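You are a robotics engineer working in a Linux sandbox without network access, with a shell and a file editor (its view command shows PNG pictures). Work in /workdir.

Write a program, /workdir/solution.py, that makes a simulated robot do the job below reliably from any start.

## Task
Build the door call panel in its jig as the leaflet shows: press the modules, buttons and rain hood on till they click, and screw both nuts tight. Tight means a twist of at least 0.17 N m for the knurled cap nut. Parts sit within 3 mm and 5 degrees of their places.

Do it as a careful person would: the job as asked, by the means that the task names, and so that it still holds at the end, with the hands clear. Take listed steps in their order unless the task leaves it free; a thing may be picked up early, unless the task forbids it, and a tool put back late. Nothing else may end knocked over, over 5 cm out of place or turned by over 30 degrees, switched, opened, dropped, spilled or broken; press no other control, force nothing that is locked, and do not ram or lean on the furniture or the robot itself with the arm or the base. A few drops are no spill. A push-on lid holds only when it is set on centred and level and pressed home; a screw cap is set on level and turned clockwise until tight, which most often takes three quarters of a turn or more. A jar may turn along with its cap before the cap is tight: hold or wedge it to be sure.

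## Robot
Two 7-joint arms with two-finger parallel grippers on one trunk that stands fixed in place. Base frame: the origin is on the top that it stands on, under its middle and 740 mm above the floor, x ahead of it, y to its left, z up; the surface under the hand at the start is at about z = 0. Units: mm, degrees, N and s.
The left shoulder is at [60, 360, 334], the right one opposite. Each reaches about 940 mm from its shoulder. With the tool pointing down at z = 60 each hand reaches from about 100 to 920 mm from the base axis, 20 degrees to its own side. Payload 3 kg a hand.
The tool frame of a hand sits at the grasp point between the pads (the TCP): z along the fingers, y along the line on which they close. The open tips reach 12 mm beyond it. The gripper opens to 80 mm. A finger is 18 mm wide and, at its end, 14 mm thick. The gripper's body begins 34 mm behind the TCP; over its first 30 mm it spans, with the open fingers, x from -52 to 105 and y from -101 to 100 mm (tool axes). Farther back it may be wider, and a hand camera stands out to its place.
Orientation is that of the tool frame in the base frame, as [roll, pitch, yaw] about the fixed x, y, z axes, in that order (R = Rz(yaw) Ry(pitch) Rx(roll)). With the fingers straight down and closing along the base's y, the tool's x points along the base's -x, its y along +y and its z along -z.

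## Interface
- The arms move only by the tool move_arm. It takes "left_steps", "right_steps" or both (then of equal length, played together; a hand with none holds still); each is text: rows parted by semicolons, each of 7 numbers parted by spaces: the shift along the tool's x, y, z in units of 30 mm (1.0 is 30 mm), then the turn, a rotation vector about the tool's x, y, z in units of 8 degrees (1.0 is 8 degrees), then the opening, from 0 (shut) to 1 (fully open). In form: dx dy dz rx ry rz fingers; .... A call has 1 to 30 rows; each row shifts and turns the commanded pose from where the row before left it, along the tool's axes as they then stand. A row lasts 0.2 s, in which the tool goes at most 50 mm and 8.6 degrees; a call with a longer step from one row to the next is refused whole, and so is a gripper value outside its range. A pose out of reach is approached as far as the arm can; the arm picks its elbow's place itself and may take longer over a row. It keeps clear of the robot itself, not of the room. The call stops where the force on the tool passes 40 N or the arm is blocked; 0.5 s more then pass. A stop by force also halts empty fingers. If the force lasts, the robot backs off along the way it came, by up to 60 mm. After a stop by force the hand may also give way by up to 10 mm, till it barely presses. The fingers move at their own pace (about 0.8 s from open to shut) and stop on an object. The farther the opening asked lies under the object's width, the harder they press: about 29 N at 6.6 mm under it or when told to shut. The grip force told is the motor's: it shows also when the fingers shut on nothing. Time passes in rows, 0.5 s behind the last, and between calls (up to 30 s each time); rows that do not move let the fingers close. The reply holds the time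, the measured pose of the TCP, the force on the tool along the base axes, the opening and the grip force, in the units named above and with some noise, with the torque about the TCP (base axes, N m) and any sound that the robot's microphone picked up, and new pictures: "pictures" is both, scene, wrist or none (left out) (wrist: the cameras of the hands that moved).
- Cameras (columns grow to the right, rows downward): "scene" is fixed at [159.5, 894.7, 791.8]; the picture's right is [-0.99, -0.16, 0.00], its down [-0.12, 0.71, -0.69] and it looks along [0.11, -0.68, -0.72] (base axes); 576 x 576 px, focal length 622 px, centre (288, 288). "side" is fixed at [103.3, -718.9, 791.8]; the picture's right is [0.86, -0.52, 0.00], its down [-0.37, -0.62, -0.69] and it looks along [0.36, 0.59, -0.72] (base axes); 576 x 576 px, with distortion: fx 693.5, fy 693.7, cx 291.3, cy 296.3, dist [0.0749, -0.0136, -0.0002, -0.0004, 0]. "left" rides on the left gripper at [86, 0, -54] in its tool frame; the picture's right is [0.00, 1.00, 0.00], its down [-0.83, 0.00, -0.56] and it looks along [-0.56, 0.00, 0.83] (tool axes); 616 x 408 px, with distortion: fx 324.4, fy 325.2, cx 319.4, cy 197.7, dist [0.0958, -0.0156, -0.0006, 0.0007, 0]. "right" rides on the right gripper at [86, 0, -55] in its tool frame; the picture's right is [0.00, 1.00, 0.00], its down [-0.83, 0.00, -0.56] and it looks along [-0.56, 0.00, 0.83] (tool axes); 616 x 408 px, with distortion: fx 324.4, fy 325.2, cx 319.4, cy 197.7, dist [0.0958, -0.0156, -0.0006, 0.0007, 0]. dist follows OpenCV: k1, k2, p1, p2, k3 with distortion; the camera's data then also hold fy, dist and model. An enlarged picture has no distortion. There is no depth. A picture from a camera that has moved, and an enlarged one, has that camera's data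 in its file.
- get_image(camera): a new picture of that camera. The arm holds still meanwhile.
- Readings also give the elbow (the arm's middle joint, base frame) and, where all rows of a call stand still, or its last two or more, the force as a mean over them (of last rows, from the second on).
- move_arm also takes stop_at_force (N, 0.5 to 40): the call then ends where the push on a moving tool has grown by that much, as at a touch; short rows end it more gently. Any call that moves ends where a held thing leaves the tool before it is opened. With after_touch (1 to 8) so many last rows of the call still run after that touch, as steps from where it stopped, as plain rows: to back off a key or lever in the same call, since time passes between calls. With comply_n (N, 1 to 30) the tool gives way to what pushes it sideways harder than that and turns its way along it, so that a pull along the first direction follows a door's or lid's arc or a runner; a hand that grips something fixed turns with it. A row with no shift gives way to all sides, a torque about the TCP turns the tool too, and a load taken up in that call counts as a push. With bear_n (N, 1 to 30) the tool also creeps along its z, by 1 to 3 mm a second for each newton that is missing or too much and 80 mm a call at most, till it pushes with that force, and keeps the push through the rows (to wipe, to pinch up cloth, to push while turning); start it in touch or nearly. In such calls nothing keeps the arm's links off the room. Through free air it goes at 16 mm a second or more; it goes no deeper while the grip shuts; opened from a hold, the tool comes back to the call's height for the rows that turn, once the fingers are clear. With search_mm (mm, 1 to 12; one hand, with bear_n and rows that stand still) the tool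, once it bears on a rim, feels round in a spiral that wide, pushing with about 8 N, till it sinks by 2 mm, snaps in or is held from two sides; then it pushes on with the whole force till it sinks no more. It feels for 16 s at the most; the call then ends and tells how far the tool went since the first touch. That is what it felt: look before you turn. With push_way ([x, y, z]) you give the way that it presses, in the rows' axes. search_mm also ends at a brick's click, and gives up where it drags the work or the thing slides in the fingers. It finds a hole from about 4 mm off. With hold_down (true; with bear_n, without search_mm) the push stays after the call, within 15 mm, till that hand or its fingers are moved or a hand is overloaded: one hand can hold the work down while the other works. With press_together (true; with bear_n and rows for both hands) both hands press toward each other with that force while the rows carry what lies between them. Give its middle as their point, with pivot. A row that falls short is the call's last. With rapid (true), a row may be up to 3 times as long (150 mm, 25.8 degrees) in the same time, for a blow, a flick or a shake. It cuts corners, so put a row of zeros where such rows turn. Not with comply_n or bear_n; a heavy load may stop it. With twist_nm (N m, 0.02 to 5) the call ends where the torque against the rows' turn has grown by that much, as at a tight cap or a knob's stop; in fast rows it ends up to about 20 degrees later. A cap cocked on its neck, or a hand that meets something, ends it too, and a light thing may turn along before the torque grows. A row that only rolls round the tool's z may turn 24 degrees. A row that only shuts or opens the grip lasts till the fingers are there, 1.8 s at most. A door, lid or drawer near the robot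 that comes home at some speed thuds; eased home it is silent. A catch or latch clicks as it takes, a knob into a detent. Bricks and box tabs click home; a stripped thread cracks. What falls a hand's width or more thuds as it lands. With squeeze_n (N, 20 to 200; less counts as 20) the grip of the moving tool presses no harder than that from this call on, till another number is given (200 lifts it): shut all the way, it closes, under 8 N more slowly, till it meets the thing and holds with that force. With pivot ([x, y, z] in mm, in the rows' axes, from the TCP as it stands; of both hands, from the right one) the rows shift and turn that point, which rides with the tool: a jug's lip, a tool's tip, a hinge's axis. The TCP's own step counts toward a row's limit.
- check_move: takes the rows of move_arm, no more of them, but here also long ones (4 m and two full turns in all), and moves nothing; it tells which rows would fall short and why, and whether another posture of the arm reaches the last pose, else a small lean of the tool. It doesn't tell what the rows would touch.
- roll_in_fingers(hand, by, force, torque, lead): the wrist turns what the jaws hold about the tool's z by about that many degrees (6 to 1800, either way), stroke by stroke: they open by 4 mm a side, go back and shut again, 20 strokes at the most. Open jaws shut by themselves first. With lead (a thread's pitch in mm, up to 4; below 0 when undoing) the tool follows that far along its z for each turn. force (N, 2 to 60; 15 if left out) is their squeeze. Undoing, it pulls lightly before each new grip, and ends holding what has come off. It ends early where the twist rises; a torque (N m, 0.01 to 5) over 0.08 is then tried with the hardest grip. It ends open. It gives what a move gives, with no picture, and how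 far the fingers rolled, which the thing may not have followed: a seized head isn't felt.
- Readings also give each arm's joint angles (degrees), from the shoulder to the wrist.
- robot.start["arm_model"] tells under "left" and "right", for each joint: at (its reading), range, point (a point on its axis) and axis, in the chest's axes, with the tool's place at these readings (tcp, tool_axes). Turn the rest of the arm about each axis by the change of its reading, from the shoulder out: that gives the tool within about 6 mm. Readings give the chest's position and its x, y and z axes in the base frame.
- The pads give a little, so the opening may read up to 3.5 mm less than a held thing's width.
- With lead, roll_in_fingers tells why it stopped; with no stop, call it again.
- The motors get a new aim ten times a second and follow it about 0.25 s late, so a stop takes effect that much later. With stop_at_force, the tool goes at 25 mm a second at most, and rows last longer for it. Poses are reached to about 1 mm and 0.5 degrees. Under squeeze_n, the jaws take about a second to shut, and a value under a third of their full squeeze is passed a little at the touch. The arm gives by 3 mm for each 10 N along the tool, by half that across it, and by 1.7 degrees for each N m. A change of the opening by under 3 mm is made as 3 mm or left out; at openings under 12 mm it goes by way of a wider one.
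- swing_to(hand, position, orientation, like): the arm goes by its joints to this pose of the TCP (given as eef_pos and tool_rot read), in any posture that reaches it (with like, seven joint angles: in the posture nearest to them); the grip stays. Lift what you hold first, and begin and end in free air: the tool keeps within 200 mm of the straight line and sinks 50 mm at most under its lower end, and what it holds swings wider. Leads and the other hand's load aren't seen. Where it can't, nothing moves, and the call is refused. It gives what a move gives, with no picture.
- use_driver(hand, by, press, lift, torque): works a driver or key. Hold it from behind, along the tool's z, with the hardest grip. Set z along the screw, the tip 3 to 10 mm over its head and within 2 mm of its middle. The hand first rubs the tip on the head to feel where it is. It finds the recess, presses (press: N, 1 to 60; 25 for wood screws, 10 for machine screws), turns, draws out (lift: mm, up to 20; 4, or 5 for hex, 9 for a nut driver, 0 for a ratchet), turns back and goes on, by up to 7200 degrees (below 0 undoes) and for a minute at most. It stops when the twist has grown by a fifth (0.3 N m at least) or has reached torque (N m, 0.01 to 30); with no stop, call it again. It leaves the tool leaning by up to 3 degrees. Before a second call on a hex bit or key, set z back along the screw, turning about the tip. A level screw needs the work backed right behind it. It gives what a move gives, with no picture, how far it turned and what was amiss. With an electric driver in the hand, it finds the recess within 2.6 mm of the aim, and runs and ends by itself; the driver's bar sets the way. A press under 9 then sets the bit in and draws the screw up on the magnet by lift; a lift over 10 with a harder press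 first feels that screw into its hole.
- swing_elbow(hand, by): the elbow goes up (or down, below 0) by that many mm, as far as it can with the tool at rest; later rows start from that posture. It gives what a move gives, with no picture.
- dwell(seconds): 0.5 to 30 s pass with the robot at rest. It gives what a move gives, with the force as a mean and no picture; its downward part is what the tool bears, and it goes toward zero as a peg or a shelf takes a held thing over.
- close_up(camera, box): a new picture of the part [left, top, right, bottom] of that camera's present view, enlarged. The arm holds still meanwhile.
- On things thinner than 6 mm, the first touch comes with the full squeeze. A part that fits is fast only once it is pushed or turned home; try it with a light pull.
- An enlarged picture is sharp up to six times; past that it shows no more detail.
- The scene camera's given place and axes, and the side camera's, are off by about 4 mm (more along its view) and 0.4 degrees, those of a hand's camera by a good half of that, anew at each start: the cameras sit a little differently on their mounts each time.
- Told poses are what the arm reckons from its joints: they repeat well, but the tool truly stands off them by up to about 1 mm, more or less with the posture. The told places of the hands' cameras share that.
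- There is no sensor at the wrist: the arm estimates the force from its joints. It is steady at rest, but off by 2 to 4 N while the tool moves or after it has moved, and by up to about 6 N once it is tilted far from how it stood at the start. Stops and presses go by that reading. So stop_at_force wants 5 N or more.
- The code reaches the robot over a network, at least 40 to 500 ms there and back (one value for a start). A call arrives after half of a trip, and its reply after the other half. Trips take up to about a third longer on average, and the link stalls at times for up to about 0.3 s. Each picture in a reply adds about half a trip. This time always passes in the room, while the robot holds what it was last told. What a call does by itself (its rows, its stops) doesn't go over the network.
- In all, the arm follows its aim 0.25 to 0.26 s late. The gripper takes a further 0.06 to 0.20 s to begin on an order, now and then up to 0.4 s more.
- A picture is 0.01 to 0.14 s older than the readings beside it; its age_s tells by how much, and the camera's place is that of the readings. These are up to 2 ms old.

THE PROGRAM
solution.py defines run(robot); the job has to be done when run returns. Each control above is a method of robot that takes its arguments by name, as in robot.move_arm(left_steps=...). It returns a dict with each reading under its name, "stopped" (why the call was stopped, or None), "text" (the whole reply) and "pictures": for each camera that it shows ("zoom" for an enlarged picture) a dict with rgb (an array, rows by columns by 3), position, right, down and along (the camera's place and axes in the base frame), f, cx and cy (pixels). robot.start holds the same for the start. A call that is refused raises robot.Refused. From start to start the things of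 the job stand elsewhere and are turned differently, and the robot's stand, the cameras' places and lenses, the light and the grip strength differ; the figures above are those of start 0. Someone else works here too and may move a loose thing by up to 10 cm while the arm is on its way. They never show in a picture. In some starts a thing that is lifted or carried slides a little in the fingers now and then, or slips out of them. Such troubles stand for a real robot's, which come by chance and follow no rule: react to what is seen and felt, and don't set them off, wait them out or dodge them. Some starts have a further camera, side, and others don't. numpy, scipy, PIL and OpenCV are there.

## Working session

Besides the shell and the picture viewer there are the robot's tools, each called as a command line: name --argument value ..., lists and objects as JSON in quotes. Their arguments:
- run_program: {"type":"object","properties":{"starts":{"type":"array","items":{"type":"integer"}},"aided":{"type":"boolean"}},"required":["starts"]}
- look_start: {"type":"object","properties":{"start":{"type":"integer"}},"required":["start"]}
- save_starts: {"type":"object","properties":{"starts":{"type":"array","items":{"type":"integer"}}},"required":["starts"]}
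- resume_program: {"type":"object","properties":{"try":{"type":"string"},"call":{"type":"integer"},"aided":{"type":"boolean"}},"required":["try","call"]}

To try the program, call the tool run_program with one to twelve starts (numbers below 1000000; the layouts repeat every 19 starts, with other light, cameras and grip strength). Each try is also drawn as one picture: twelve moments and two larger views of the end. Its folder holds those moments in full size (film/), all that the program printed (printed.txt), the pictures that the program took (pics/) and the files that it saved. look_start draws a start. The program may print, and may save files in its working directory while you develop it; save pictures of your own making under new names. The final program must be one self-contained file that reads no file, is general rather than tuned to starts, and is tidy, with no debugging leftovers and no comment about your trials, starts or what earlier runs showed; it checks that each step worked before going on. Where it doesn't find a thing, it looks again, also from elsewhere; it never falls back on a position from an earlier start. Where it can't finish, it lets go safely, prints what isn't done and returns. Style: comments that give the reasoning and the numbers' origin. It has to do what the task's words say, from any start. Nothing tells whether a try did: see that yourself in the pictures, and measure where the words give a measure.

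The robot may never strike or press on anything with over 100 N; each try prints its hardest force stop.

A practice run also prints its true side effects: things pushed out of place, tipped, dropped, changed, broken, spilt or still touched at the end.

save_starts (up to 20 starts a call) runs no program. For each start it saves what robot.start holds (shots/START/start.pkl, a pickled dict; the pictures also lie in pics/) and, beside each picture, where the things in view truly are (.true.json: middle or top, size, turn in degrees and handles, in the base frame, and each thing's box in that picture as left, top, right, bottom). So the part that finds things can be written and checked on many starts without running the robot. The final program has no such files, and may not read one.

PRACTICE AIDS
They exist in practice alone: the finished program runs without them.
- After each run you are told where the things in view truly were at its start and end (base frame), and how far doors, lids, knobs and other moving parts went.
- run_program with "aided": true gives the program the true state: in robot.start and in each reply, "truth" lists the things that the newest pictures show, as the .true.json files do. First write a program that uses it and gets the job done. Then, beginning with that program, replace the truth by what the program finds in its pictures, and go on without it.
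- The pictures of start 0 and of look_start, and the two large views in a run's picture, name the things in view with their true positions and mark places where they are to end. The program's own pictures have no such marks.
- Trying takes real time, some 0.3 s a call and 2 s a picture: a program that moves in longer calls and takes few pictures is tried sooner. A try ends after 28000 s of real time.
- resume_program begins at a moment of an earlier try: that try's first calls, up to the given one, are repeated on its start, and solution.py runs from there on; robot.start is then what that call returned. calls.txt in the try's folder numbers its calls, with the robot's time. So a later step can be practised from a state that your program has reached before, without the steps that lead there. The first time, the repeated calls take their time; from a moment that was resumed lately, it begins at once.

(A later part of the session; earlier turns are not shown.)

View /tmp/m.png

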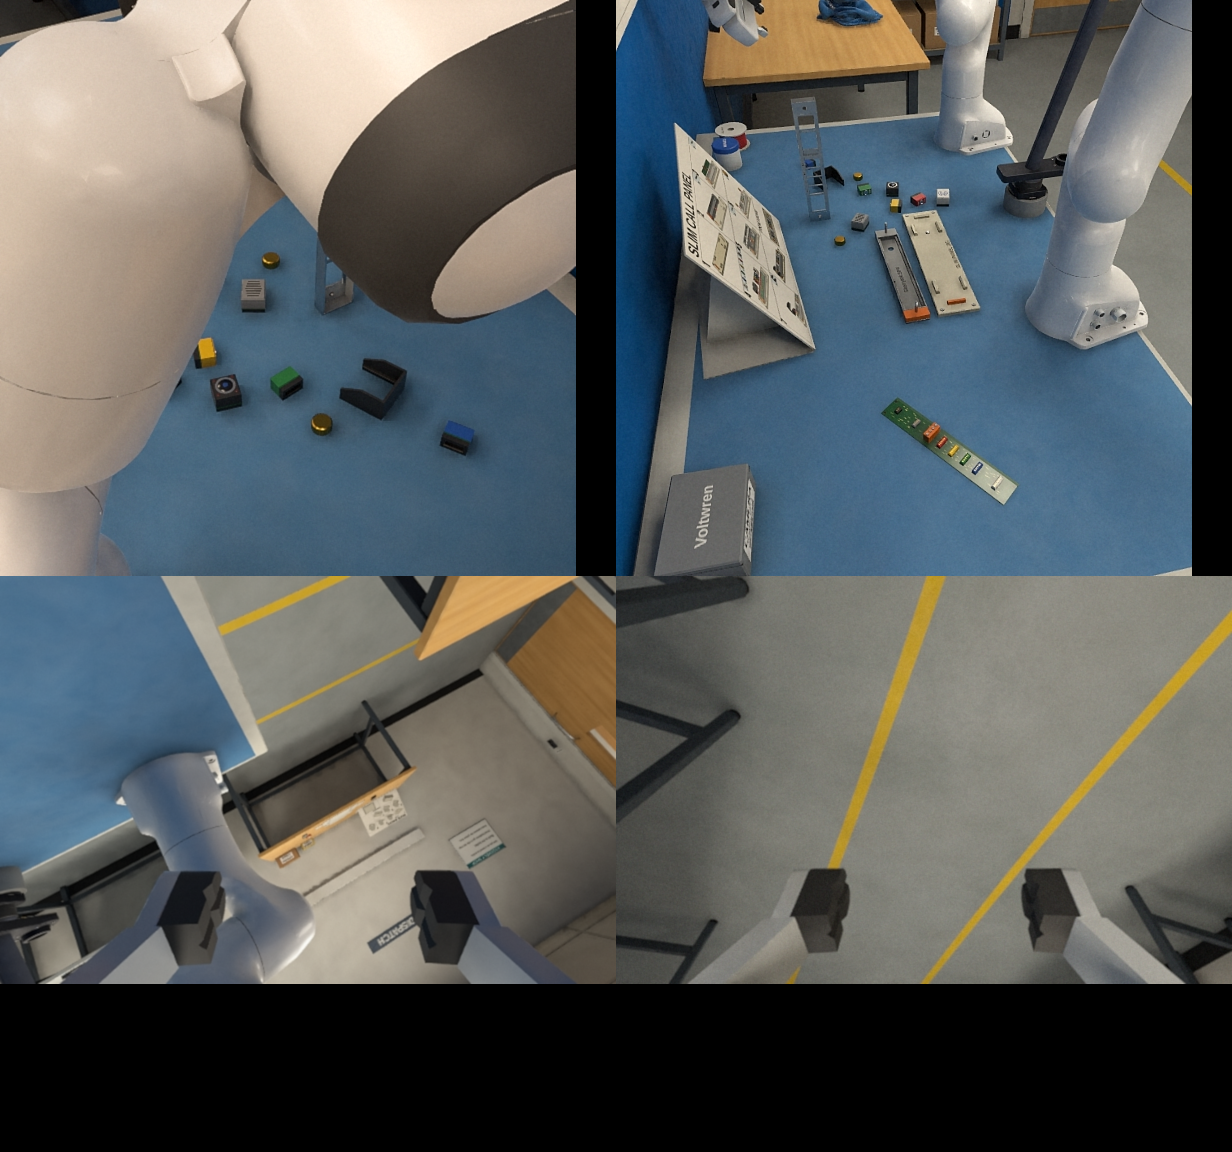

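```bash
cd /workdir; ls; wc -l src/*.py src_054/*.py; diff -r src src_054 | head -300
```

```text
log.txt
pics
runs
shots
solution.py
solution_055_clean.py
src
src_054
src_old
start0
tools
view
    87 src/10_geometry.py
   331 src/20_shapes.py
    48 src/25_colour.py
   199 src/30_fit.py
   202 src/35_search.py
   129 src/50_chain.py
   150 src/55_room.py
   321 src/60_arm.py
   259 src/65_grasp.py
   195 src/68_finder.py
   386 src/70_job.py
    87 src_054/10_geometry.py
   315 src_054/20_shapes.py
    48 src_054/25_colour.py
   199 src_054/30_fit.py
   202 src_054/35_search.py
   129 src_054/50_chain.py
   150 src_054/55_room.py
   320 src_054/60_arm.py
   254 src_054/65_grasp.py
   192 src_054/68_finder.py
   384 src_054/70_job.py
  4587 total
diff -r src/20_shapes.py src_054/20_shapes.py
31d30
<         self.can_stand = False      # whether it stays on its end although it is long
106,109c105
<         return [T for T in rests if T[2, 3] < 100 or self.can_stand]
< 
<     def stands(self, pose):
<         return self.can_stand and abs(pose[2, 0]) > 0.9
---
>         return [T for T in rests if T[2, 3] < 100]      # a long part does not stand on its end
190,191d185
<     s.pinch('z', -142, 142, -24, 24, 0, 16, (0, -40, 40))
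<     s.can_stand = True
210d203
<     """An open tray. Its underside's lines are set in by 0.25 mm, so as to show from below only."""
212c205
<     bars = [-142]
---
>     bars = [-118]
214,218c207,210
<         x0, x1 = x - length / 2 - 0.75, x + length / 2 + 0.75
<         s.loop(rectangle(x0, x1, -15.75, 15.75, 19.5))
<         s.loop(rectangle(x0 - 0.25, x1 + 0.25, -16, 16, 17))
<         bars += [x0, x1]
<     for x0, x1 in zip(bars[::2], bars[1::2] + [142]):
---
>         window = [x - length / 2 - 0.75, x + length / 2 + 0.75]
>         s.loop(rectangle(*window, -15.75, 15.75, 19.5))
>         bars += window
>     for x0, x1 in zip(bars[::2], bars[1::2] + [118]):
222,226c214,215
<         s.box('steel', 139.5 * a, 142 * a, -21.5, 21.5, 0, 17, edges='')
<         s.box('steel', -142, 142, 15.75 * a, 24 * a, 17, 19.5, edges='')
<         s.loop(rectangle(118 * a, 142 * a, -24, 24, 19.5))
<         for y in (-24, 24):
<             s.line((142 * a, y, 0), (142 * a, y, 19.5))
---
>         s.box('steel', -118, 118, 15.75 * a, 24 * a, 17, 19.5, edges='')
>         s.box('steel', 118 * a, 142 * a, -24, 24, 0, 19.5, edges='top')
230,232d218
<         s.loop(circle(STUD_X * a, 0, 3.6, 17, 16))
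<     for inset in (0.25, 2.25):
<         s.loop(rectangle(inset - 142, 142 - inset, inset - 24, 24 - inset, 0))
234,235d219
<     s.pinch('z', -142, 142, -24, 24, 0, 19.5, (0, -40, 40))
<     s.can_stand = True
diff -r src/60_arm.py src_054/60_arm.py
48,50c48,49
<         # A held thing reads up to 3.5 mm narrower than it is, so only the reply misses a thin one.
<         gone = 'left the tool' in reply['text']
<         if self.load and (gone or self.read('opening') < self.load.width - 5):
---
>         # A held thing reads up to 3.5 mm narrower than it is.
>         if self.load and self.read('opening') < self.load.width - 5:
diff -r src/65_grasp.py src_054/65_grasp.py
90,97c90,92
< def lean_costs(thing, pose, most):
<     """The fingers should point about straight down, with the thing at a pose.
< 
<     A long part is turned over by way of standing on its end. The gripper's body clears it only
<     within 30 degrees of square, so the hand has to lean by 60 then.
<     """
<     most = 60 if thing.shape.stands(pose) else most
<     lean = np.degrees(np.arccos(-(holds(thing).poses[:, :3, 2] @ pose[2, :3]).clip(-1, 1)))
---
> def lean_costs(tools, most):
>     """The fingers should point about straight down."""
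>     lean = np.degrees(np.arccos(-tools[:, 2, 2].clip(-1, 1)))
158,159c153,154
<         leans = np.array([lean_costs(thing, T, most_lean) for T in targets])
<         picks = G.costs + lean_costs(thing, pose, MOST_LEAN)
---
>         leans = np.array([lean_costs(T @ G.poses, most_lean) for T in targets])
>         picks = G.costs + lean_costs(pose @ G.poses, MOST_LEAN)
diff -r src/68_finder.py src_054/68_finder.py
54,56d53
<                     if thing.kind == 'fascia' and thing.searches:
<                         # It may have fallen, and from above it looks much the same either way up.
<                         score = min(score, SURE - 0.05)
diff -r src/70_job.py src_054/70_job.py
96,99c96,97
<         # In poor light a true pose may show less, so each new search lowers the bar. Of a part that
<         # stands on its end, most edges run toward the camera and cannot be found.
<         bar = max(GOOD - 0.04 * (1 + part.searches), MATCH)
<         if support < (bar / 2 if shape.stands(pose) else bar):
---
>         # In poor light a true pose may show less, so each new search lowers the bar.
>         if support < max(GOOD - 0.04 * (1 + part.searches), MATCH):
```

```bash
cd /workdir; cp solution_055_clean.py solution.py; cp -r src src_057B; cat src/55_room.py; cat src/50_chain.py
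```

```text
# ---------------------------------------------------------------------------------------------
# What is known of the room
# ---------------------------------------------------------------------------------------------

class Thing:
    def __init__(self, kind, x=0.0, z=0.0):
        self.kind, self.shape = kind, SHAPES[kind]
        self.seat = shift(x, 0, z)              # its place in the panel, from the jig's underside
        self.pose, self.score = None, 0.0       # where it lies, and how well it was seen there
        self.last_seen = None                   # where to look first when it is lost
        self.aslant = False                     # whether it may lie other than flat on the table
        self.searches = 0                       # how often it was sought since it was last held
        self.seated = False                     # whether it lies on its seat, loose or not
        self.fitted = False                     # whether it is part of the panel
        self.tries = 0                          # how often it was taken to its seat

    @property
    def item(self):
        return self.shape, self.pose

    @property
    def middle(self):
        return apply(self.pose, self.shape.middle)

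    def put(self, pose, score=1.0, aslant=False):
        self.pose, self.score, self.aslant = pose, score, aslant

    def lose(self, place=None):
        self.last_seen = self.middle if place is None else place
        self.pose, self.score, self.seated = None, 0.0, False


# The ground as a grid of points, as far as the arms reach and their cameras see.
CELL = 5
GROUND = np.stack(np.meshgrid(np.arange(-150, 900, CELL), np.arange(-800, 1000, CELL), 0.0,
                              indexing='ij'), -1)[:, :, 0]


def on_ground(view, mask):
    """A mask of pixels, carried over to the cells of the ground."""
    uv = view.project(GROUND)
    return (sample(mask.astype(np.uint8), uv.round()) > 0) & view.inside(uv)


class Room:
    def __init__(self, things):
        self.things = things
        self.leaflet = Thing('leaflet')
        self.clutter = np.zeros((0, 4))
        self.snapped = False        # whether a click was heard since a part was last picked up
        self.mat = np.array([[-150, -800], [900, 1000]])        # its near right and far left corner
        # Till the table has been seen, the hands stay high and come no nearer to the wall.
        self.floor, self.wall = 290.0, 720.0

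    def known(self, without=()):
        return [t.item for t in (*self.things, self.leaflet)
                if t.pose is not None and t not in without]

    def on_mat(self, points, margin=0):
        places = points[:, :2]
        return ((places > self.mat[0] + margin) & (places < self.mat[1] - margin)).all(1)

    def unexplained(self, view, *without):
        """The pixels over the mat that show neither it, nor the robot, nor a known thing."""
        mask = (view.paints[..., 0] < 0.3) & ~view.hidden & ~view.covered(self.known(without), 3)
        v, u = np.nonzero(mask)
        mask[v, u] = self.on_mat(view.ground(np.c_[u, v]))
        return cv2.morphologyEx(mask.astype(np.uint8), cv2.MORPH_OPEN, np.ones((2, 2)))

    def expected(self, view, without):
        """How well each pixel fits the paint that the mat and the known things would show there."""
        solids = [(paint, apply(T, corners)) for shape, T in self.known([without])
                  for paint, corners in shape.solids]
        drawn = np.zeros(view.rgb.shape[:2], np.uint8)
        for paint, corners in sorted(solids, key=lambda solid: solid[1][:, 2].max()):
            cv2.fillConvexPoly(drawn, view.outline(corners), list(PAINTS).index(paint))
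        near = [cv2.dilate(np.uint8(drawn == i), None) for i in range(len(PAINTS))]
        return (view.paints * np.dstack(near)).max(2)

    def chart_mat(self, views):
        """Find the mat's edges, and the leaflet from the bare mat round its foot."""
        bare = np.any([on_ground(v, (v.paints[..., 0] > 0.5) & ~v.hidden) for v in views], axis=0)
        labels, _ = ndimage.label(ndimage.binary_opening(bare, iterations=2))
        cells = GROUND[labels == np.bincount(labels[labels > 0]).argmax()][:, :2]
        self.mat = np.percentile(cells, [0.7, 99.9], axis=0)
        # The table ends 40 mm beyond the mat, and the wall stands right behind it.
        self.floor, self.wall = 45.0, self.mat[1, 0] + 35

        x, y = np.mgrid[-300:301:CELL, -300:301:CELL]
        best = (0.4, None)
        for yaw in range(-130, -49, 2):     # the leaflet faces the robot, more or less
            along, back, _ = apply(turn(z=-yaw), np.stack([x, y, 0 * x], -1)).transpose(2, 0, 1)
            outside = np.maximum(np.abs(along) - 210, -96.5 - back)
            inner, outer = (outside < 0) & (back < -20), (outside > 0) & (outside < 25) & (back < 0)
            foot = outer / outer.sum() - 4 * inner / inner.sum()
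            merit = cv2.filter2D(bare.astype(np.float32), -1, foot, borderType=cv2.BORDER_CONSTANT)
            # The mat's own far edge looks much the same from the front.
            merit[GROUND[..., 0] > self.mat[1, 0] + 40] = 0
            if merit.max() > best[0]:
                best = merit.max(), on_table(*GROUND.reshape(-1, 3)[merit.argmax(), :2], yaw)
        if best[1] is not None:
            freedom = [4, 4, 0.5, 0.1, 0.1, 1]
            self.leaflet.pose, _ = fit_pose(self.leaflet.shape, best[1], views, freedom)
        return bare

    def chart_clutter(self, views, bare):
        """Whatever else stands on the mat counts as 80 mm high, more than a tub or a carton."""
        foreign = np.any([on_ground(view, self.unexplained(view)) for view in views], axis=0)
        cells = GROUND[::2, ::2][ndimage.binary_opening(foreign & ~bare, iterations=2)[::2, ::2]]
        self.clutter = spheres(np.vstack([cells + [0, 0, z] for z in (10, 30, 50, 70)]), 10)

    def obstacles(self, without=()):
        return np.vstack([self.clutter, *[spheres(apply(T, shape.bulk), 0)
                                          for shape, T in self.known(without)]])

    def link_gap(self, links):
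        tall = self.obstacles()
        gap = sphere_gap(links, tall[tall[:, 2] > 60])
        return np.minimum.reduce([gap, (links[..., 2] - links[..., 3]).min(1),
                                  self.wall - (links[..., 0] + links[..., 3]).max(1)])

    def box_gaps(self, boxes, poses, obstacles, floor, enough):
        """How far some boxes keep off obstacles, floor and wall at each pose, up to `enough`."""
        corners = box_corners(boxes) @ poses[:, :3, :3].transpose(0, 2, 1) + poses[:, None, :3, 3]
        lows, highs = corners.min(1), corners.max(1)
        gaps = np.minimum(lows[:, 2] - floor, self.wall - highs[:, 0]).clip(max=enough)

        def within(points, low, high):
            reach = enough + points[:, 3:]
            return points[((points[:, :3] > low - reach) & (points[:, :3] < high + reach)).all(1)]

        obstacles = within(obstacles, lows.min(0), highs.max(0))
        for i in np.flatnonzero(gaps > 0) if len(obstacles) else ():
            near = within(obstacles, lows[i], highs[i])
            if not len(near):
                continue
            near[:, :3] = apply(inverse(poses[i]), near[:, :3])
            near = within(near, boxes[..., 0].min(0), boxes[..., 1].max(0))
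            gaps[i] = (box_distance(boxes, near[:, :3]) - near[:, 3]).min(initial=gaps[i])
        return gaps

    def travel_gap(self, poses, gap, load):
        """How far the hand and its load keep off the room at each of the tool's poses."""
        bulk = [(hand_boxes(load.width if load else gap), poses)]
        if load:
            bulk.append((load.thing.shape.bounds, poses @ inverse(load.grasp)))
        obstacles = self.obstacles()
        return np.min([self.box_gaps(*b, obstacles, self.floor, 20) for b in bulk], axis=0)


# ---------------------------------------------------------------------------------------------
# The robot's kinematics and bulk. Obstacles are rows of (x, y, z, radius). Sizes that the robot's
# data sheet lacks are measured in the pictures of its own cameras.
# ---------------------------------------------------------------------------------------------

DOWN = turn(y=180)      # fingers down, closing along y
TIP = 12.0              # how far the fingertips reach beyond the TCP


def spheres(points, radius):
    points = np.asarray(points, float)
    return np.concatenate([points, np.broadcast_to(radius, points.shape[:-1])[..., None]], -1)


def hand_boxes(gap, stroke=0.0):
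    """The hand as boxes in the tool frame, n x 3 x (low, high). The first six are the fingers,
    on their way from a gap to one that is wider by the stroke; the last is the wrist."""
    g, h = gap / 2, (gap + stroke) / 2
    finger = [(9, h + 14, -6, TIP), (10.5, h + 20, -12, -6), (11, h + 27, -34, -12)]
    boxes = [[(-x, x), sorted((g * side, y * side)), (z0, z1)]
             for x, y, z0, z1 in finger for side in (-1, 1)]
    return np.array(boxes + [
        [(-20, 20), (-102, 102), (-100, -34)], [(-32, 32), (-82, 82), (-100, -60)],   # body
        [(0, 108), (-22, 22), (-90, -60)], [(77, 98), (-22, 22), (-60, -47)],         # camera
        [(-53, 0), (-16, 16), (-80, -42)], [(-50, 50), (-50, 50), (-170, -100)]])     # plug, wrist


def box_corners(boxes):
    return np.array([corner for box in boxes for corner in itertools.product(*box)])


def box_distance(boxes, points):
    """Distance of each point from the nearest box; 0 inside one."""
    outside = np.abs(points[..., None, :] - boxes.mean(2)) - np.ptp(boxes, axis=2) / 2
    return np.sqrt(np.square(np.maximum(outside, 0)).sum(-1).min(-1))


def sphere_gap(own, others):
    """The least gap between each set of own spheres (n x m x 4) and the others (k x 4)."""
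    if not len(others):
        return np.full(len(own), np.inf)
    gaps = cdist(own[..., :3].reshape(-1, 3), others[:, :3]) - others[:, 3]
    return (gaps.min(1).reshape(own.shape[:2]) - own[..., 3]).min(1)


class Chain:
    """One arm, built from robot.start['arm_model']. All methods take many postures at once."""

    def __init__(self, model, chest):
        self.at = np.array(model['at'])
        self.low, self.high = np.array(model['range']).T
        self.points = np.array(model['point']) + chest
        self.axes = np.array(model['axis']) / np.linalg.norm(model['axis'], axis=1)[:, None]
        self.tool = shift(*(np.array(model['tcp']) + chest))
        self.tool[:3, :3] = Rotation.from_matrix(np.array(model['tool_axes']).T).as_matrix()
        self.shoulder = self.points[0]
        self.cross = np.cross(np.eye(3), self.axes[:, None])

    def forward(self, q):
        """Tool poses, and the joints' points and axes."""
        angle = np.radians(np.atleast_2d(q) - self.at)[..., None, None]
        T = np.tile(np.eye(4), (len(angle), 1, 1))
        R, p = T[:, :3, :3], T[:, :3, 3]
        points, axes = [], []
        for i, K in enumerate(self.cross):
            points.append(R @ self.points[i] + p)
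            axes.append(R @ self.axes[i])
            R = R @ (np.eye(3) + np.sin(angle[:, i]) * K + (1 - np.cos(angle[:, i])) * K @ K)
            p = points[-1] - R @ self.points[i]
        T[:, :3, :3], T[:, :3, 3] = R, p
        return T @ self.tool, np.stack(points, 1), np.stack(axes, 1)

    def solve(self, targets, seeds, free=False):
        """Damped Newton steps from the seeds; gives the postures and which reach their target.

        The third joint keeps its value, which settles the elbow; with `free` all seven move as
        little as they can, as they do under move_arm. The last joint may wind without end here.
        """
        low, high = np.r_[self.low[:6] + 3, -np.inf], np.r_[self.high[:6] - 3, np.inf]
        q = np.array(seeds, float, ndmin=2)
        for _ in range(25):
            T, points, axes = self.forward(q)
            # A turn is weighed as the way it makes 250 mm out, about the hand's length.
            error = np.hstack([targets[..., :3, 3] - T[:, :3, 3], 250 * Rotation.from_matrix(
                targets[..., :3, :3] @ T[:, :3, :3].transpose(0, 2, 1)).as_rotvec()])
            miss = np.linalg.norm(error, axis=1)
            if miss.max() < 0.3:
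                break
            J = np.concatenate([np.cross(axes, T[:, None, :3, 3] - points), 250 * axes], 2)
            J[:, 2] *= free
            step = J @ np.linalg.solve(J.transpose(0, 2, 1) @ J + 30 * np.eye(6), error[..., None])
            step = np.degrees(step[..., 0])
            step /= np.maximum(np.abs(step).max(1, keepdims=True) / 30, 1)
            q = np.clip(q + step, low, high)
        return q, miss < 1.0

    def natural(self, targets, elbow=0.0):
        """Postures with the elbow up and the wrist unflipped, and which of them exist."""
        wrist = targets[:, :3, 3] - 210 * targets[:, :3, 2] - self.shoulder
        q = np.tile([0.0, 10, elbow, 125, 0, 45, 0], (len(targets), 1))
        q[:, 0] = np.degrees(np.arctan2(wrist[:, 1], wrist[:, 0])) * self.axes[0, 2] - elbow
        T, _, axes = self.forward(q)
        rest = Rotation.from_matrix(targets[:, :3, :3] @ T[:, :3, :3].transpose(0, 2, 1)).as_quat()
        q[:, 6] = 2 * np.degrees(np.arctan2((rest[:, :3] * axes[:, 6]).sum(1), rest[:, 3]))
        q, reached = self.solve(targets, q)
        middle = (self.low[6] + self.high[6]) / 2
        q[:, 6] = (q[:, 6] - middle + 180) % 360 - 180 + middle
        return q, reached & (self.slack(q) > 2) & (np.abs(q[:, 4]) < 125)

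    def slack(self, q):
        """Degrees to the nearest joint's end."""
        return np.minimum(q - self.low, self.high - q).min(-1)

    def links(self, q):
        """Spheres round the shoulder and upper arm (first 5), elbow, forearm and wrist."""
        T, points, axes = self.forward(q)
        shoulder, upper, elbow, wrist = (points[:, i] for i in (1, 2, 3, 5))
        tcp, back = T[:, :3, 3], -T[:, :3, 2]
        # The forearm passes the wrist on one side, along the sixth axis.
        centres, radii = zip(
            (shoulder - 78 * axes[:, 1], 54), (shoulder + 78 * axes[:, 1], 54),
            *[(shoulder + t * (upper - shoulder), 62) for t in (0.25, 0.5, 0.75)],
            (elbow - 50 * axes[:, 3], 62), (elbow + 50 * axes[:, 3], 62),
            *[(elbow + t * (wrist - elbow) + side * axes[:, 5], radius)
              for t, side, radius in ((0.4, 0, 62), (0.7, 60, 42), (1, 82, 48), (1, 0, 55))],
            *[(tcp + way * back, radius) for way, radius in ((237, 49), (190, 52), (130, 44))])
        return spheres(np.stack(centres, 1), np.array(radii))
```

```bash
cd /workdir; cat src/60_arm.py
```

```text
# ---------------------------------------------------------------------------------------------
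# An arm: rows, swings, routes and its camera
# ---------------------------------------------------------------------------------------------

class Trouble(Exception):
    """A step did not go as planned; the caller looks again and makes a new plan."""


# A held thing, the tool's pose in its frame, and its width between the pads.
Load = collections.namedtuple('Load', 'thing grasp width')

JAW_ROOM = 8        # how much wider than a part the fingers come and go
LINK_ROOM = 13      # what check_move keeps free between the robot's links
HOVER = 60          # from so high over a grasp, the hand's camera sees the part and all round it

# Facing backward, an arm turns the narrow side of its shoulder to the other one's work.
PARKED = np.array([-158.0, 12, 0, 108, 0, 60, -45])


def divided(path, step):
    """A path of postures with more put in, so that no joint turns by over a step at a time."""
    return np.vstack([np.linspace(a, b, 2 + int(np.abs(b - a).max() / step))
                      for a, b in zip(path, path[1:])])


class Arm:
    def __init__(self, robot, name, room):
        self.robot, self.name, self.room, self.reply = robot, name, room, robot.start
        self.chain = Chain(robot.start['arm_model'][name], np.array(robot.start['chest position']))
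        self.other, self.rng = None, np.random.default_rng(0)
        self.aim = self.pose                        # the commanded pose, which rows add to
        self.gap = min(self.read('opening'), 80.0)  # the commanded opening
        self.load = None                            # what the fingers hold
        picture = robot.start['pictures'][name]
        self.camera = inverse(self.pose) @ camera_pose(picture)     # in the tool frame
        self.lens = {key: picture[key] for key in ('f', 'cx', 'cy', 'dist')}
        self.size = np.array(picture['rgb'].shape[1::-1])
        self.mat = None                             # the mat's colour in this camera

    def note(self, reply):
        self.reply = self.other.reply = reply
        # A push fit snaps as it goes home, and pops if it is pulled off again.
        heard = ' '.join(line for line in reply['text'].splitlines() if line.startswith('heard'))
        for sound in re.findall('snap|pop', heard):
            self.room.snapped = sound == 'snap'
        # A held thing reads up to 3.5 mm narrower than it is, so only the reply misses a thin one.
        gone = 'left the tool' in reply['text']
        if self.load and (gone or self.read('opening') < self.load.width - 5):
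            thing, self.load, self.aim = self.load.thing, None, self.pose
            thing.lose(self.pose[:3, 3])
            raise Trouble(f'the {thing.kind} slipped out of the fingers')

    def read(self, key):
        return self.reply[f'{self.name}_{key}']

    @property
    def pose(self):
        T = shift(*self.read('eef_pos'))
        T[:3, :3] = Rotation.from_euler('xyz', self.read('tool_rot'), degrees=True).as_matrix()
        return T

    @property
    def joints(self):
        return np.array(self.read('joint angles'))

    # -- straight moves --

    def rows(self, poses, step, rate, rest=0):
        """Calls whose rows lead from the commanded pose through the poses, then stand still.

        A row goes `step` mm and `rate` degrees at most; the robot allows 50 and 8.6.
        """
        rows, at = [], self.aim
        for A, B in zip((self.aim, *poses), poses):
            way, angle = apart(A, B)
            n = max(1, math.ceil(way / step), math.ceil(angle / rate))
            for i in range(n):
                # The robot rounds a row to 0.1 mm, so each one makes up for the one before.
                D = inverse(at) @ nudge(A, difference(A, B) * (i + 1) / n)
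                by, about = D[:3, 3].round(1), rotvec(D).round(1)
                at = at @ shift(*by) @ turn(*about)
                rows.append([*by / 30, *about / 8])
        rows = [' '.join(f'{v:.5f}' for v in [*row, self.gap / 80])
                for row in rows + [[0] * 6] * rest]
        return [{f'{self.name}_steps': '; '.join(rows[i:i + 30])} for i in range(0, len(rows), 30)]

    def can(self, *poses):
        """Whether the robot's own check lets the tool pass through these poses from here."""
        return 'fall short' not in self.robot.check_move(**self.rows(poses, 2000, 90)[0])['text']

    def move(self, *poses, step=30.0, rate=8.3, rest=0, **options):
        """Move straight through the poses; gives why the call was stopped, or None."""
        for steps in self.rows(poses, step, rate, rest):
            self.note(self.robot.move_arm(**steps, **options))
            short = 'out of reach' in self.reply['text']
            if short or self.reply['stopped']:
                self.aim = self.pose
                return self.reply['stopped'] or 'out of reach'
        self.aim = self.pose if 'bear_n' in options else [self.aim, *poses][-1]
        return None

    def touch(self, tool, slow):
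        """Move to a pose till something is felt, the last mm at 10 mm/s; tells whether it was.

        The force reads up to 4 N off in motion; the arm's lag adds 8 N to the 8 N that stop it.
        """
        return bool(self.move(shift(z=slow) @ tool, step=10, stop_at_force=8)
                    or self.move(tool, step=2, stop_at_force=8))

    def grip(self, gap, **options):
        if gap != self.gap:
            self.gap = min(gap, 80.0)
            self.move(rest=1, **options)

    # -- postures and routes --

    def body(self, other=PARKED):
        """The rest of the robot as this arm's obstacles, with the other arm in a posture."""
        axes = [arm.chain.shoulder[:2] for arm in (self, self.other)]
        # check_move keeps the hand 101 mm off a base's axis.
        bases = [(*axis, z, 101 if z < 170 else 72) for axis in axes for z in range(20, 300, 20)]
        # The mast between the bases: a puck, a plate on it, and a pole that leans backward.
        mast = [*[(0, 0, z, 50) for z in (10, 40)],
                *[(x, y, 98, 19) for x in range(45, -100, -15) for y in (-11, 11)],
                *[((100 - z) / 5, 0, z, 22) for z in range(115, 640, 15)]]
        return np.vstack([bases, mast, self.other.chain.links(other)[0] + [0, 0, 0, LINK_ROOM]])

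    def self_gap(self, q, other=PARKED):
        """How far each posture keeps the arm and its hand off the rest of the robot."""
        body, links = self.body(other), self.chain.links(q)
        back = np.linalg.inv(self.chain.forward(q)[0])
        near = np.concatenate([np.broadcast_to(body, (len(q), *body.shape)), links[:, :5]], 1)
        local = near[..., :3] @ back[:, :3, :3].transpose(0, 2, 1) + back[:, None, :3, 3]
        hand = (box_distance(hand_boxes(40)[:-1], local) - near[..., 3]).min(1)
        foreign = np.hypot(*(body[:, :2] - self.chain.shoulder[:2]).T) > 1
        forearm, shoulder = links[:, 8:, None], links[:, None, :2]
        folded = np.linalg.norm((forearm - shoulder)[..., :3], axis=3)
        folded -= forearm[..., 3] + shoulder[..., 3]
        return np.minimum.reduce([hand, sphere_gap(links[:, :7], body[foreign]),
                                  sphere_gap(links[:, 8:], body), folded.min((1, 2)) - LINK_ROOM])

    def postures(self, targets, rise=0):
        """For each tool pose: the best posture so high over it, from which the tool can come
        straight down, and its cost (infinite where there is none)."""
        best, least = np.zeros((len(targets), 7)), np.full(len(targets), np.inf)
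        for elbow in (0.0, -40.0, 40.0):
            index = np.flatnonzero(least > 1.5)
            if not len(index):
                break
            q, reached = self.chain.natural(targets[index], elbow)
            q, index = q[reached], index[reached]
            if not len(index):
                continue
            top, reached = self.chain.solve(shift(z=rise) @ targets[index], q, free=True)
            gap = np.min([self.self_gap(q), self.self_gap(top),
                          self.room.link_gap(self.chain.links(q)[:, 5:])], 0)
            # The arm is stretched when the fourth joint reads about 27.
            slack = np.min([(self.chain.slack(p), (p[:, 3] - 33) / 2) for p in (q, top)], (0, 1))
            cost = (np.maximum(30 - gap, 0) / 15 + np.maximum(6 - gap, 0) / 2
                    + np.maximum(12 - slack, 0) / 4
                    + np.maximum(np.abs(q[:, 4]) - 45, 0) / 60 + abs(elbow) / 40)
            cost[(gap < 0) | (slack < 2) | ~reached] = np.inf
            better = cost < least[index]
            best[index[better]], least[index[better]] = top[better], cost[better]
        return best, least

    def raised(self, q, rise):
        """The posture from which move_arm goes straight down to q, or None."""
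        T = self.chain.forward(q)[0]
        for z in np.linspace(0, rise, math.ceil(abs(rise) / 25) + 1)[1:]:
            q, reached = self.chain.solve(shift(z=z) @ T, q, free=True)
            if not reached[0] or self.chain.slack(q)[0] < 2:
                return None
        return q.reshape(7)

    def leg(self, start, goal, height):
        """Postures along the joints' own way, with the tool kept level or lifted to a height."""
        ends = []
        for q in (start, goal):
            ends.append(self.raised(q, max(height - self.chain.forward(q)[0][0, 2, 3], 0)))
            if ends[-1] is None:
                return None
        n = math.ceil(np.abs(ends[1] - ends[0])[:6].max() / 35 + 0.01)
        q = np.linspace(*ends, n + 1)
        T = self.chain.forward(q)[0]
        T[:, 2, 3] = np.linspace(T[0, 2, 3], T[-1, 2, 3], n + 1)
        level, reached = self.chain.solve(T, q)
        keep = reached & (np.abs(level - q).max(1) < 25) & (self.chain.slack(level) > 2)
        q[keep] = level[keep]
        return [start, *q, goal]

    def gaps(self, q):
        """Per posture: how far it keeps off the rest of the robot, and off the room."""
        links = self.room.link_gap(self.chain.links(q)[:, 5:])
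        hand = self.room.travel_gap(self.chain.forward(q)[0], self.gap, self.load)
        return np.c_[self.self_gap(q, self.other.joints), np.minimum(links, hand)]

    def plain_route(self, start, goal, needed):
        """A path that goes up, across and down, as low as possible; None if there is none."""
        # A detour leads over the middle of the table, or close round the arm's own base.
        vias = [np.r_[j1, j2, 0, j4, 0, j6, (start[6] + goal[6]) / 2]
                for j2, j4, j6 in ((-5, 150, 35), (-30, 140, 70))
                for j1 in ((start[0] + goal[0]) / 2, 30)]
        for height in (0, 110, 150, 220, 300, 380):
            for stops in [[start, goal]] + [[start, via, goal] for via in vias if height > 110]:
                legs = [self.leg(a, b, height) for a, b in zip(stops, stops[1:])]
                if None not in legs and (self.gaps(divided(sum(legs, []), 4)) >= needed).all():
                    return sum(legs, [])
        return None

    def random_route(self, start, goal, needed):
        """Grow clear paths from both ends toward random postures, till both reach the same one."""
        trees, spread = ([[start]], [[goal]]), np.array([25, 20, 8, 20, 25, 25, 60])
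        for _ in range(300):
            target = start + self.rng.random() * (goal - start) + self.rng.normal(0, spread)
            target = target.clip(self.chain.low + 6, self.chain.high - 6)
            arrived = []
            for tree in trees:
                path = min(tree, key=lambda path: norm((path[-1] - target) / spread))
                q = divided([path[-1], target], 4)
                clear = (self.gaps(q) >= needed).all(1)
                if clear.all() or clear.argmin() > 4:
                    tree.append([*path, target if clear.all() else q[clear.argmin() - 2]])
                arrived.append(clear.all())
            if all(arrived):
                return divided(trees[0][-1] + trees[1][-1][::-1], 45)
        return None

    def travel(self, goal, pose=None):
        """Swing to a posture along a clear route, and end at the pose given for it."""
        if goal is not PARKED and np.abs(self.other.joints - PARKED).max() > 15:
            self.other.travel(PARKED)
        for route in (self.plain_route, self.random_route, self.random_route):
            # A path keeps 5 mm off the robot and 15 mm off the room, or as much as its ends do.
            needed = np.minimum(self.gaps(np.array([self.joints, goal])).min(0), (5, 15)) - 2
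            path = route(self.joints, goal, needed)
            if path is not None:
                with contextlib.suppress(self.robot.Refused):
                    return self.swing_along(path, pose)
        raise Trouble(f'the {self.name} arm has no clear way')

    def swing_along(self, path, pose):
        for q in path:
            if np.abs(q - self.joints).max() < 2:
                continue
            # The arm's model is good to some mm only, so the very last pose is told exactly.
            last = pose is not None and np.abs(q - path[-1]).max() < 2
            T = pose if last else self.chain.forward(q)[0][0]
            angles = Rotation.from_matrix(T[:3, :3]).as_euler('xyz', degrees=True)
            try:
                reply = self.robot.swing_to(hand=self.name, position=T[:3, 3].tolist(),
                                            orientation=angles.tolist(), like=q.tolist())
                self.aim = T
                self.note(reply)
            except self.robot.Refused:
                # A swing keeps further off the robot's body than rows along the same way do.
                poses = [*self.chain.forward(divided([self.joints, q], 12))[0][1:-1], T]
                if not self.can(*poses):
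                    raise
                self.move(*poses, step=15, rate=5)
            if self.reply['stopped'] or apart(T, self.pose)[0] > 4:
                self.aim = self.pose
                raise Trouble(f'the {self.name} arm stopped on its way')
        if pose is not None and max(apart(self.aim, pose)) > 0.1:
            self.move(pose)

    def clear_height(self, tool):
        """How far over a pose the hand and its load are free to travel."""
        rises = np.arange(HOVER, 180, 10)
        poses = np.array([shift(z=z) @ tool for z in rises])
        return rises[self.room.travel_gap(poses, self.gap, self.load).clip(max=15).argmax()]

    def hover(self, tool):
        """Go over a pose, to a clear height if the arm reaches it, ready to come straight down."""
        for rise in (self.clear_height(tool), HOVER):
            (top,), (cost,) = self.postures(tool[None], rise)
            if np.isfinite(cost):
                self.travel(top, shift(z=rise) @ tool)
                if self.can(tool):
                    return
        raise Trouble(f'the {self.name} arm cannot reach down there')

    def rise(self, base):
        """Go straight up to the clear height over a pose below the tool."""
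        way = base[2, 3] + self.clear_height(base) - self.aim[2, 3]
        if way > 1:
            self.move(shift(z=way) @ self.aim, step=15)

    def let_go(self):
        """Open the fingers a little, and lift them clear."""
        self.load = None
        if self.gap == 0:
            self.grip(self.read('opening') + JAW_ROOM + 0.5)
        self.rise(self.aim)

    # -- the hand's camera --

    def look(self, points=None):
        """An undistorted picture: the whole view, or enlarged round some points."""
        # The camera's told place strays up to 2 mm from the tool's, so the settled tool's is used.
        self.note(self.robot.dwell(seconds=0.5))
        low, high = np.zeros(2), self.size
        if points is not None:
            p = apply(inverse(self.pose @ self.camera), points)
            xy = p[:, :2] / np.maximum(p[:, 2:], 1)
            r2 = np.square(xy).sum(1, keepdims=True).clip(max=1.5)
            k1, k2 = self.lens['dist'][:2]
            xy *= 1 + k1 * r2 + k2 * r2 ** 2
            uv = self.lens['f'] * xy + [self.lens['cx'], self.lens['cy']]
            low, high = uv.min(0).clip(0, self.size), uv.max(0).clip(0, self.size)
        half = np.maximum((high - low) / 2, self.size / 12)      # sharp up to six times
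        middle = np.clip((low + high) / 2, half, self.size - half)
        box = [int(v) for v in (*(middle - half), *(middle + half))]
        picture = self.robot.close_up(camera=self.name, box=box)['pictures']['zoom']
        view = View(picture, self.pose @ self.camera, self.mat)
        view.blockers = [(fingers_shape(round(self.read('opening'))), self.pose)]
        view.robot = np.vstack([self.body(self.other.joints), self.chain.links(self.joints)[0, :9]])
        view.robot[:, 3] = view.robot[:, 3].clip(min=32)    # so that none of the mast peeps out
        return view
```

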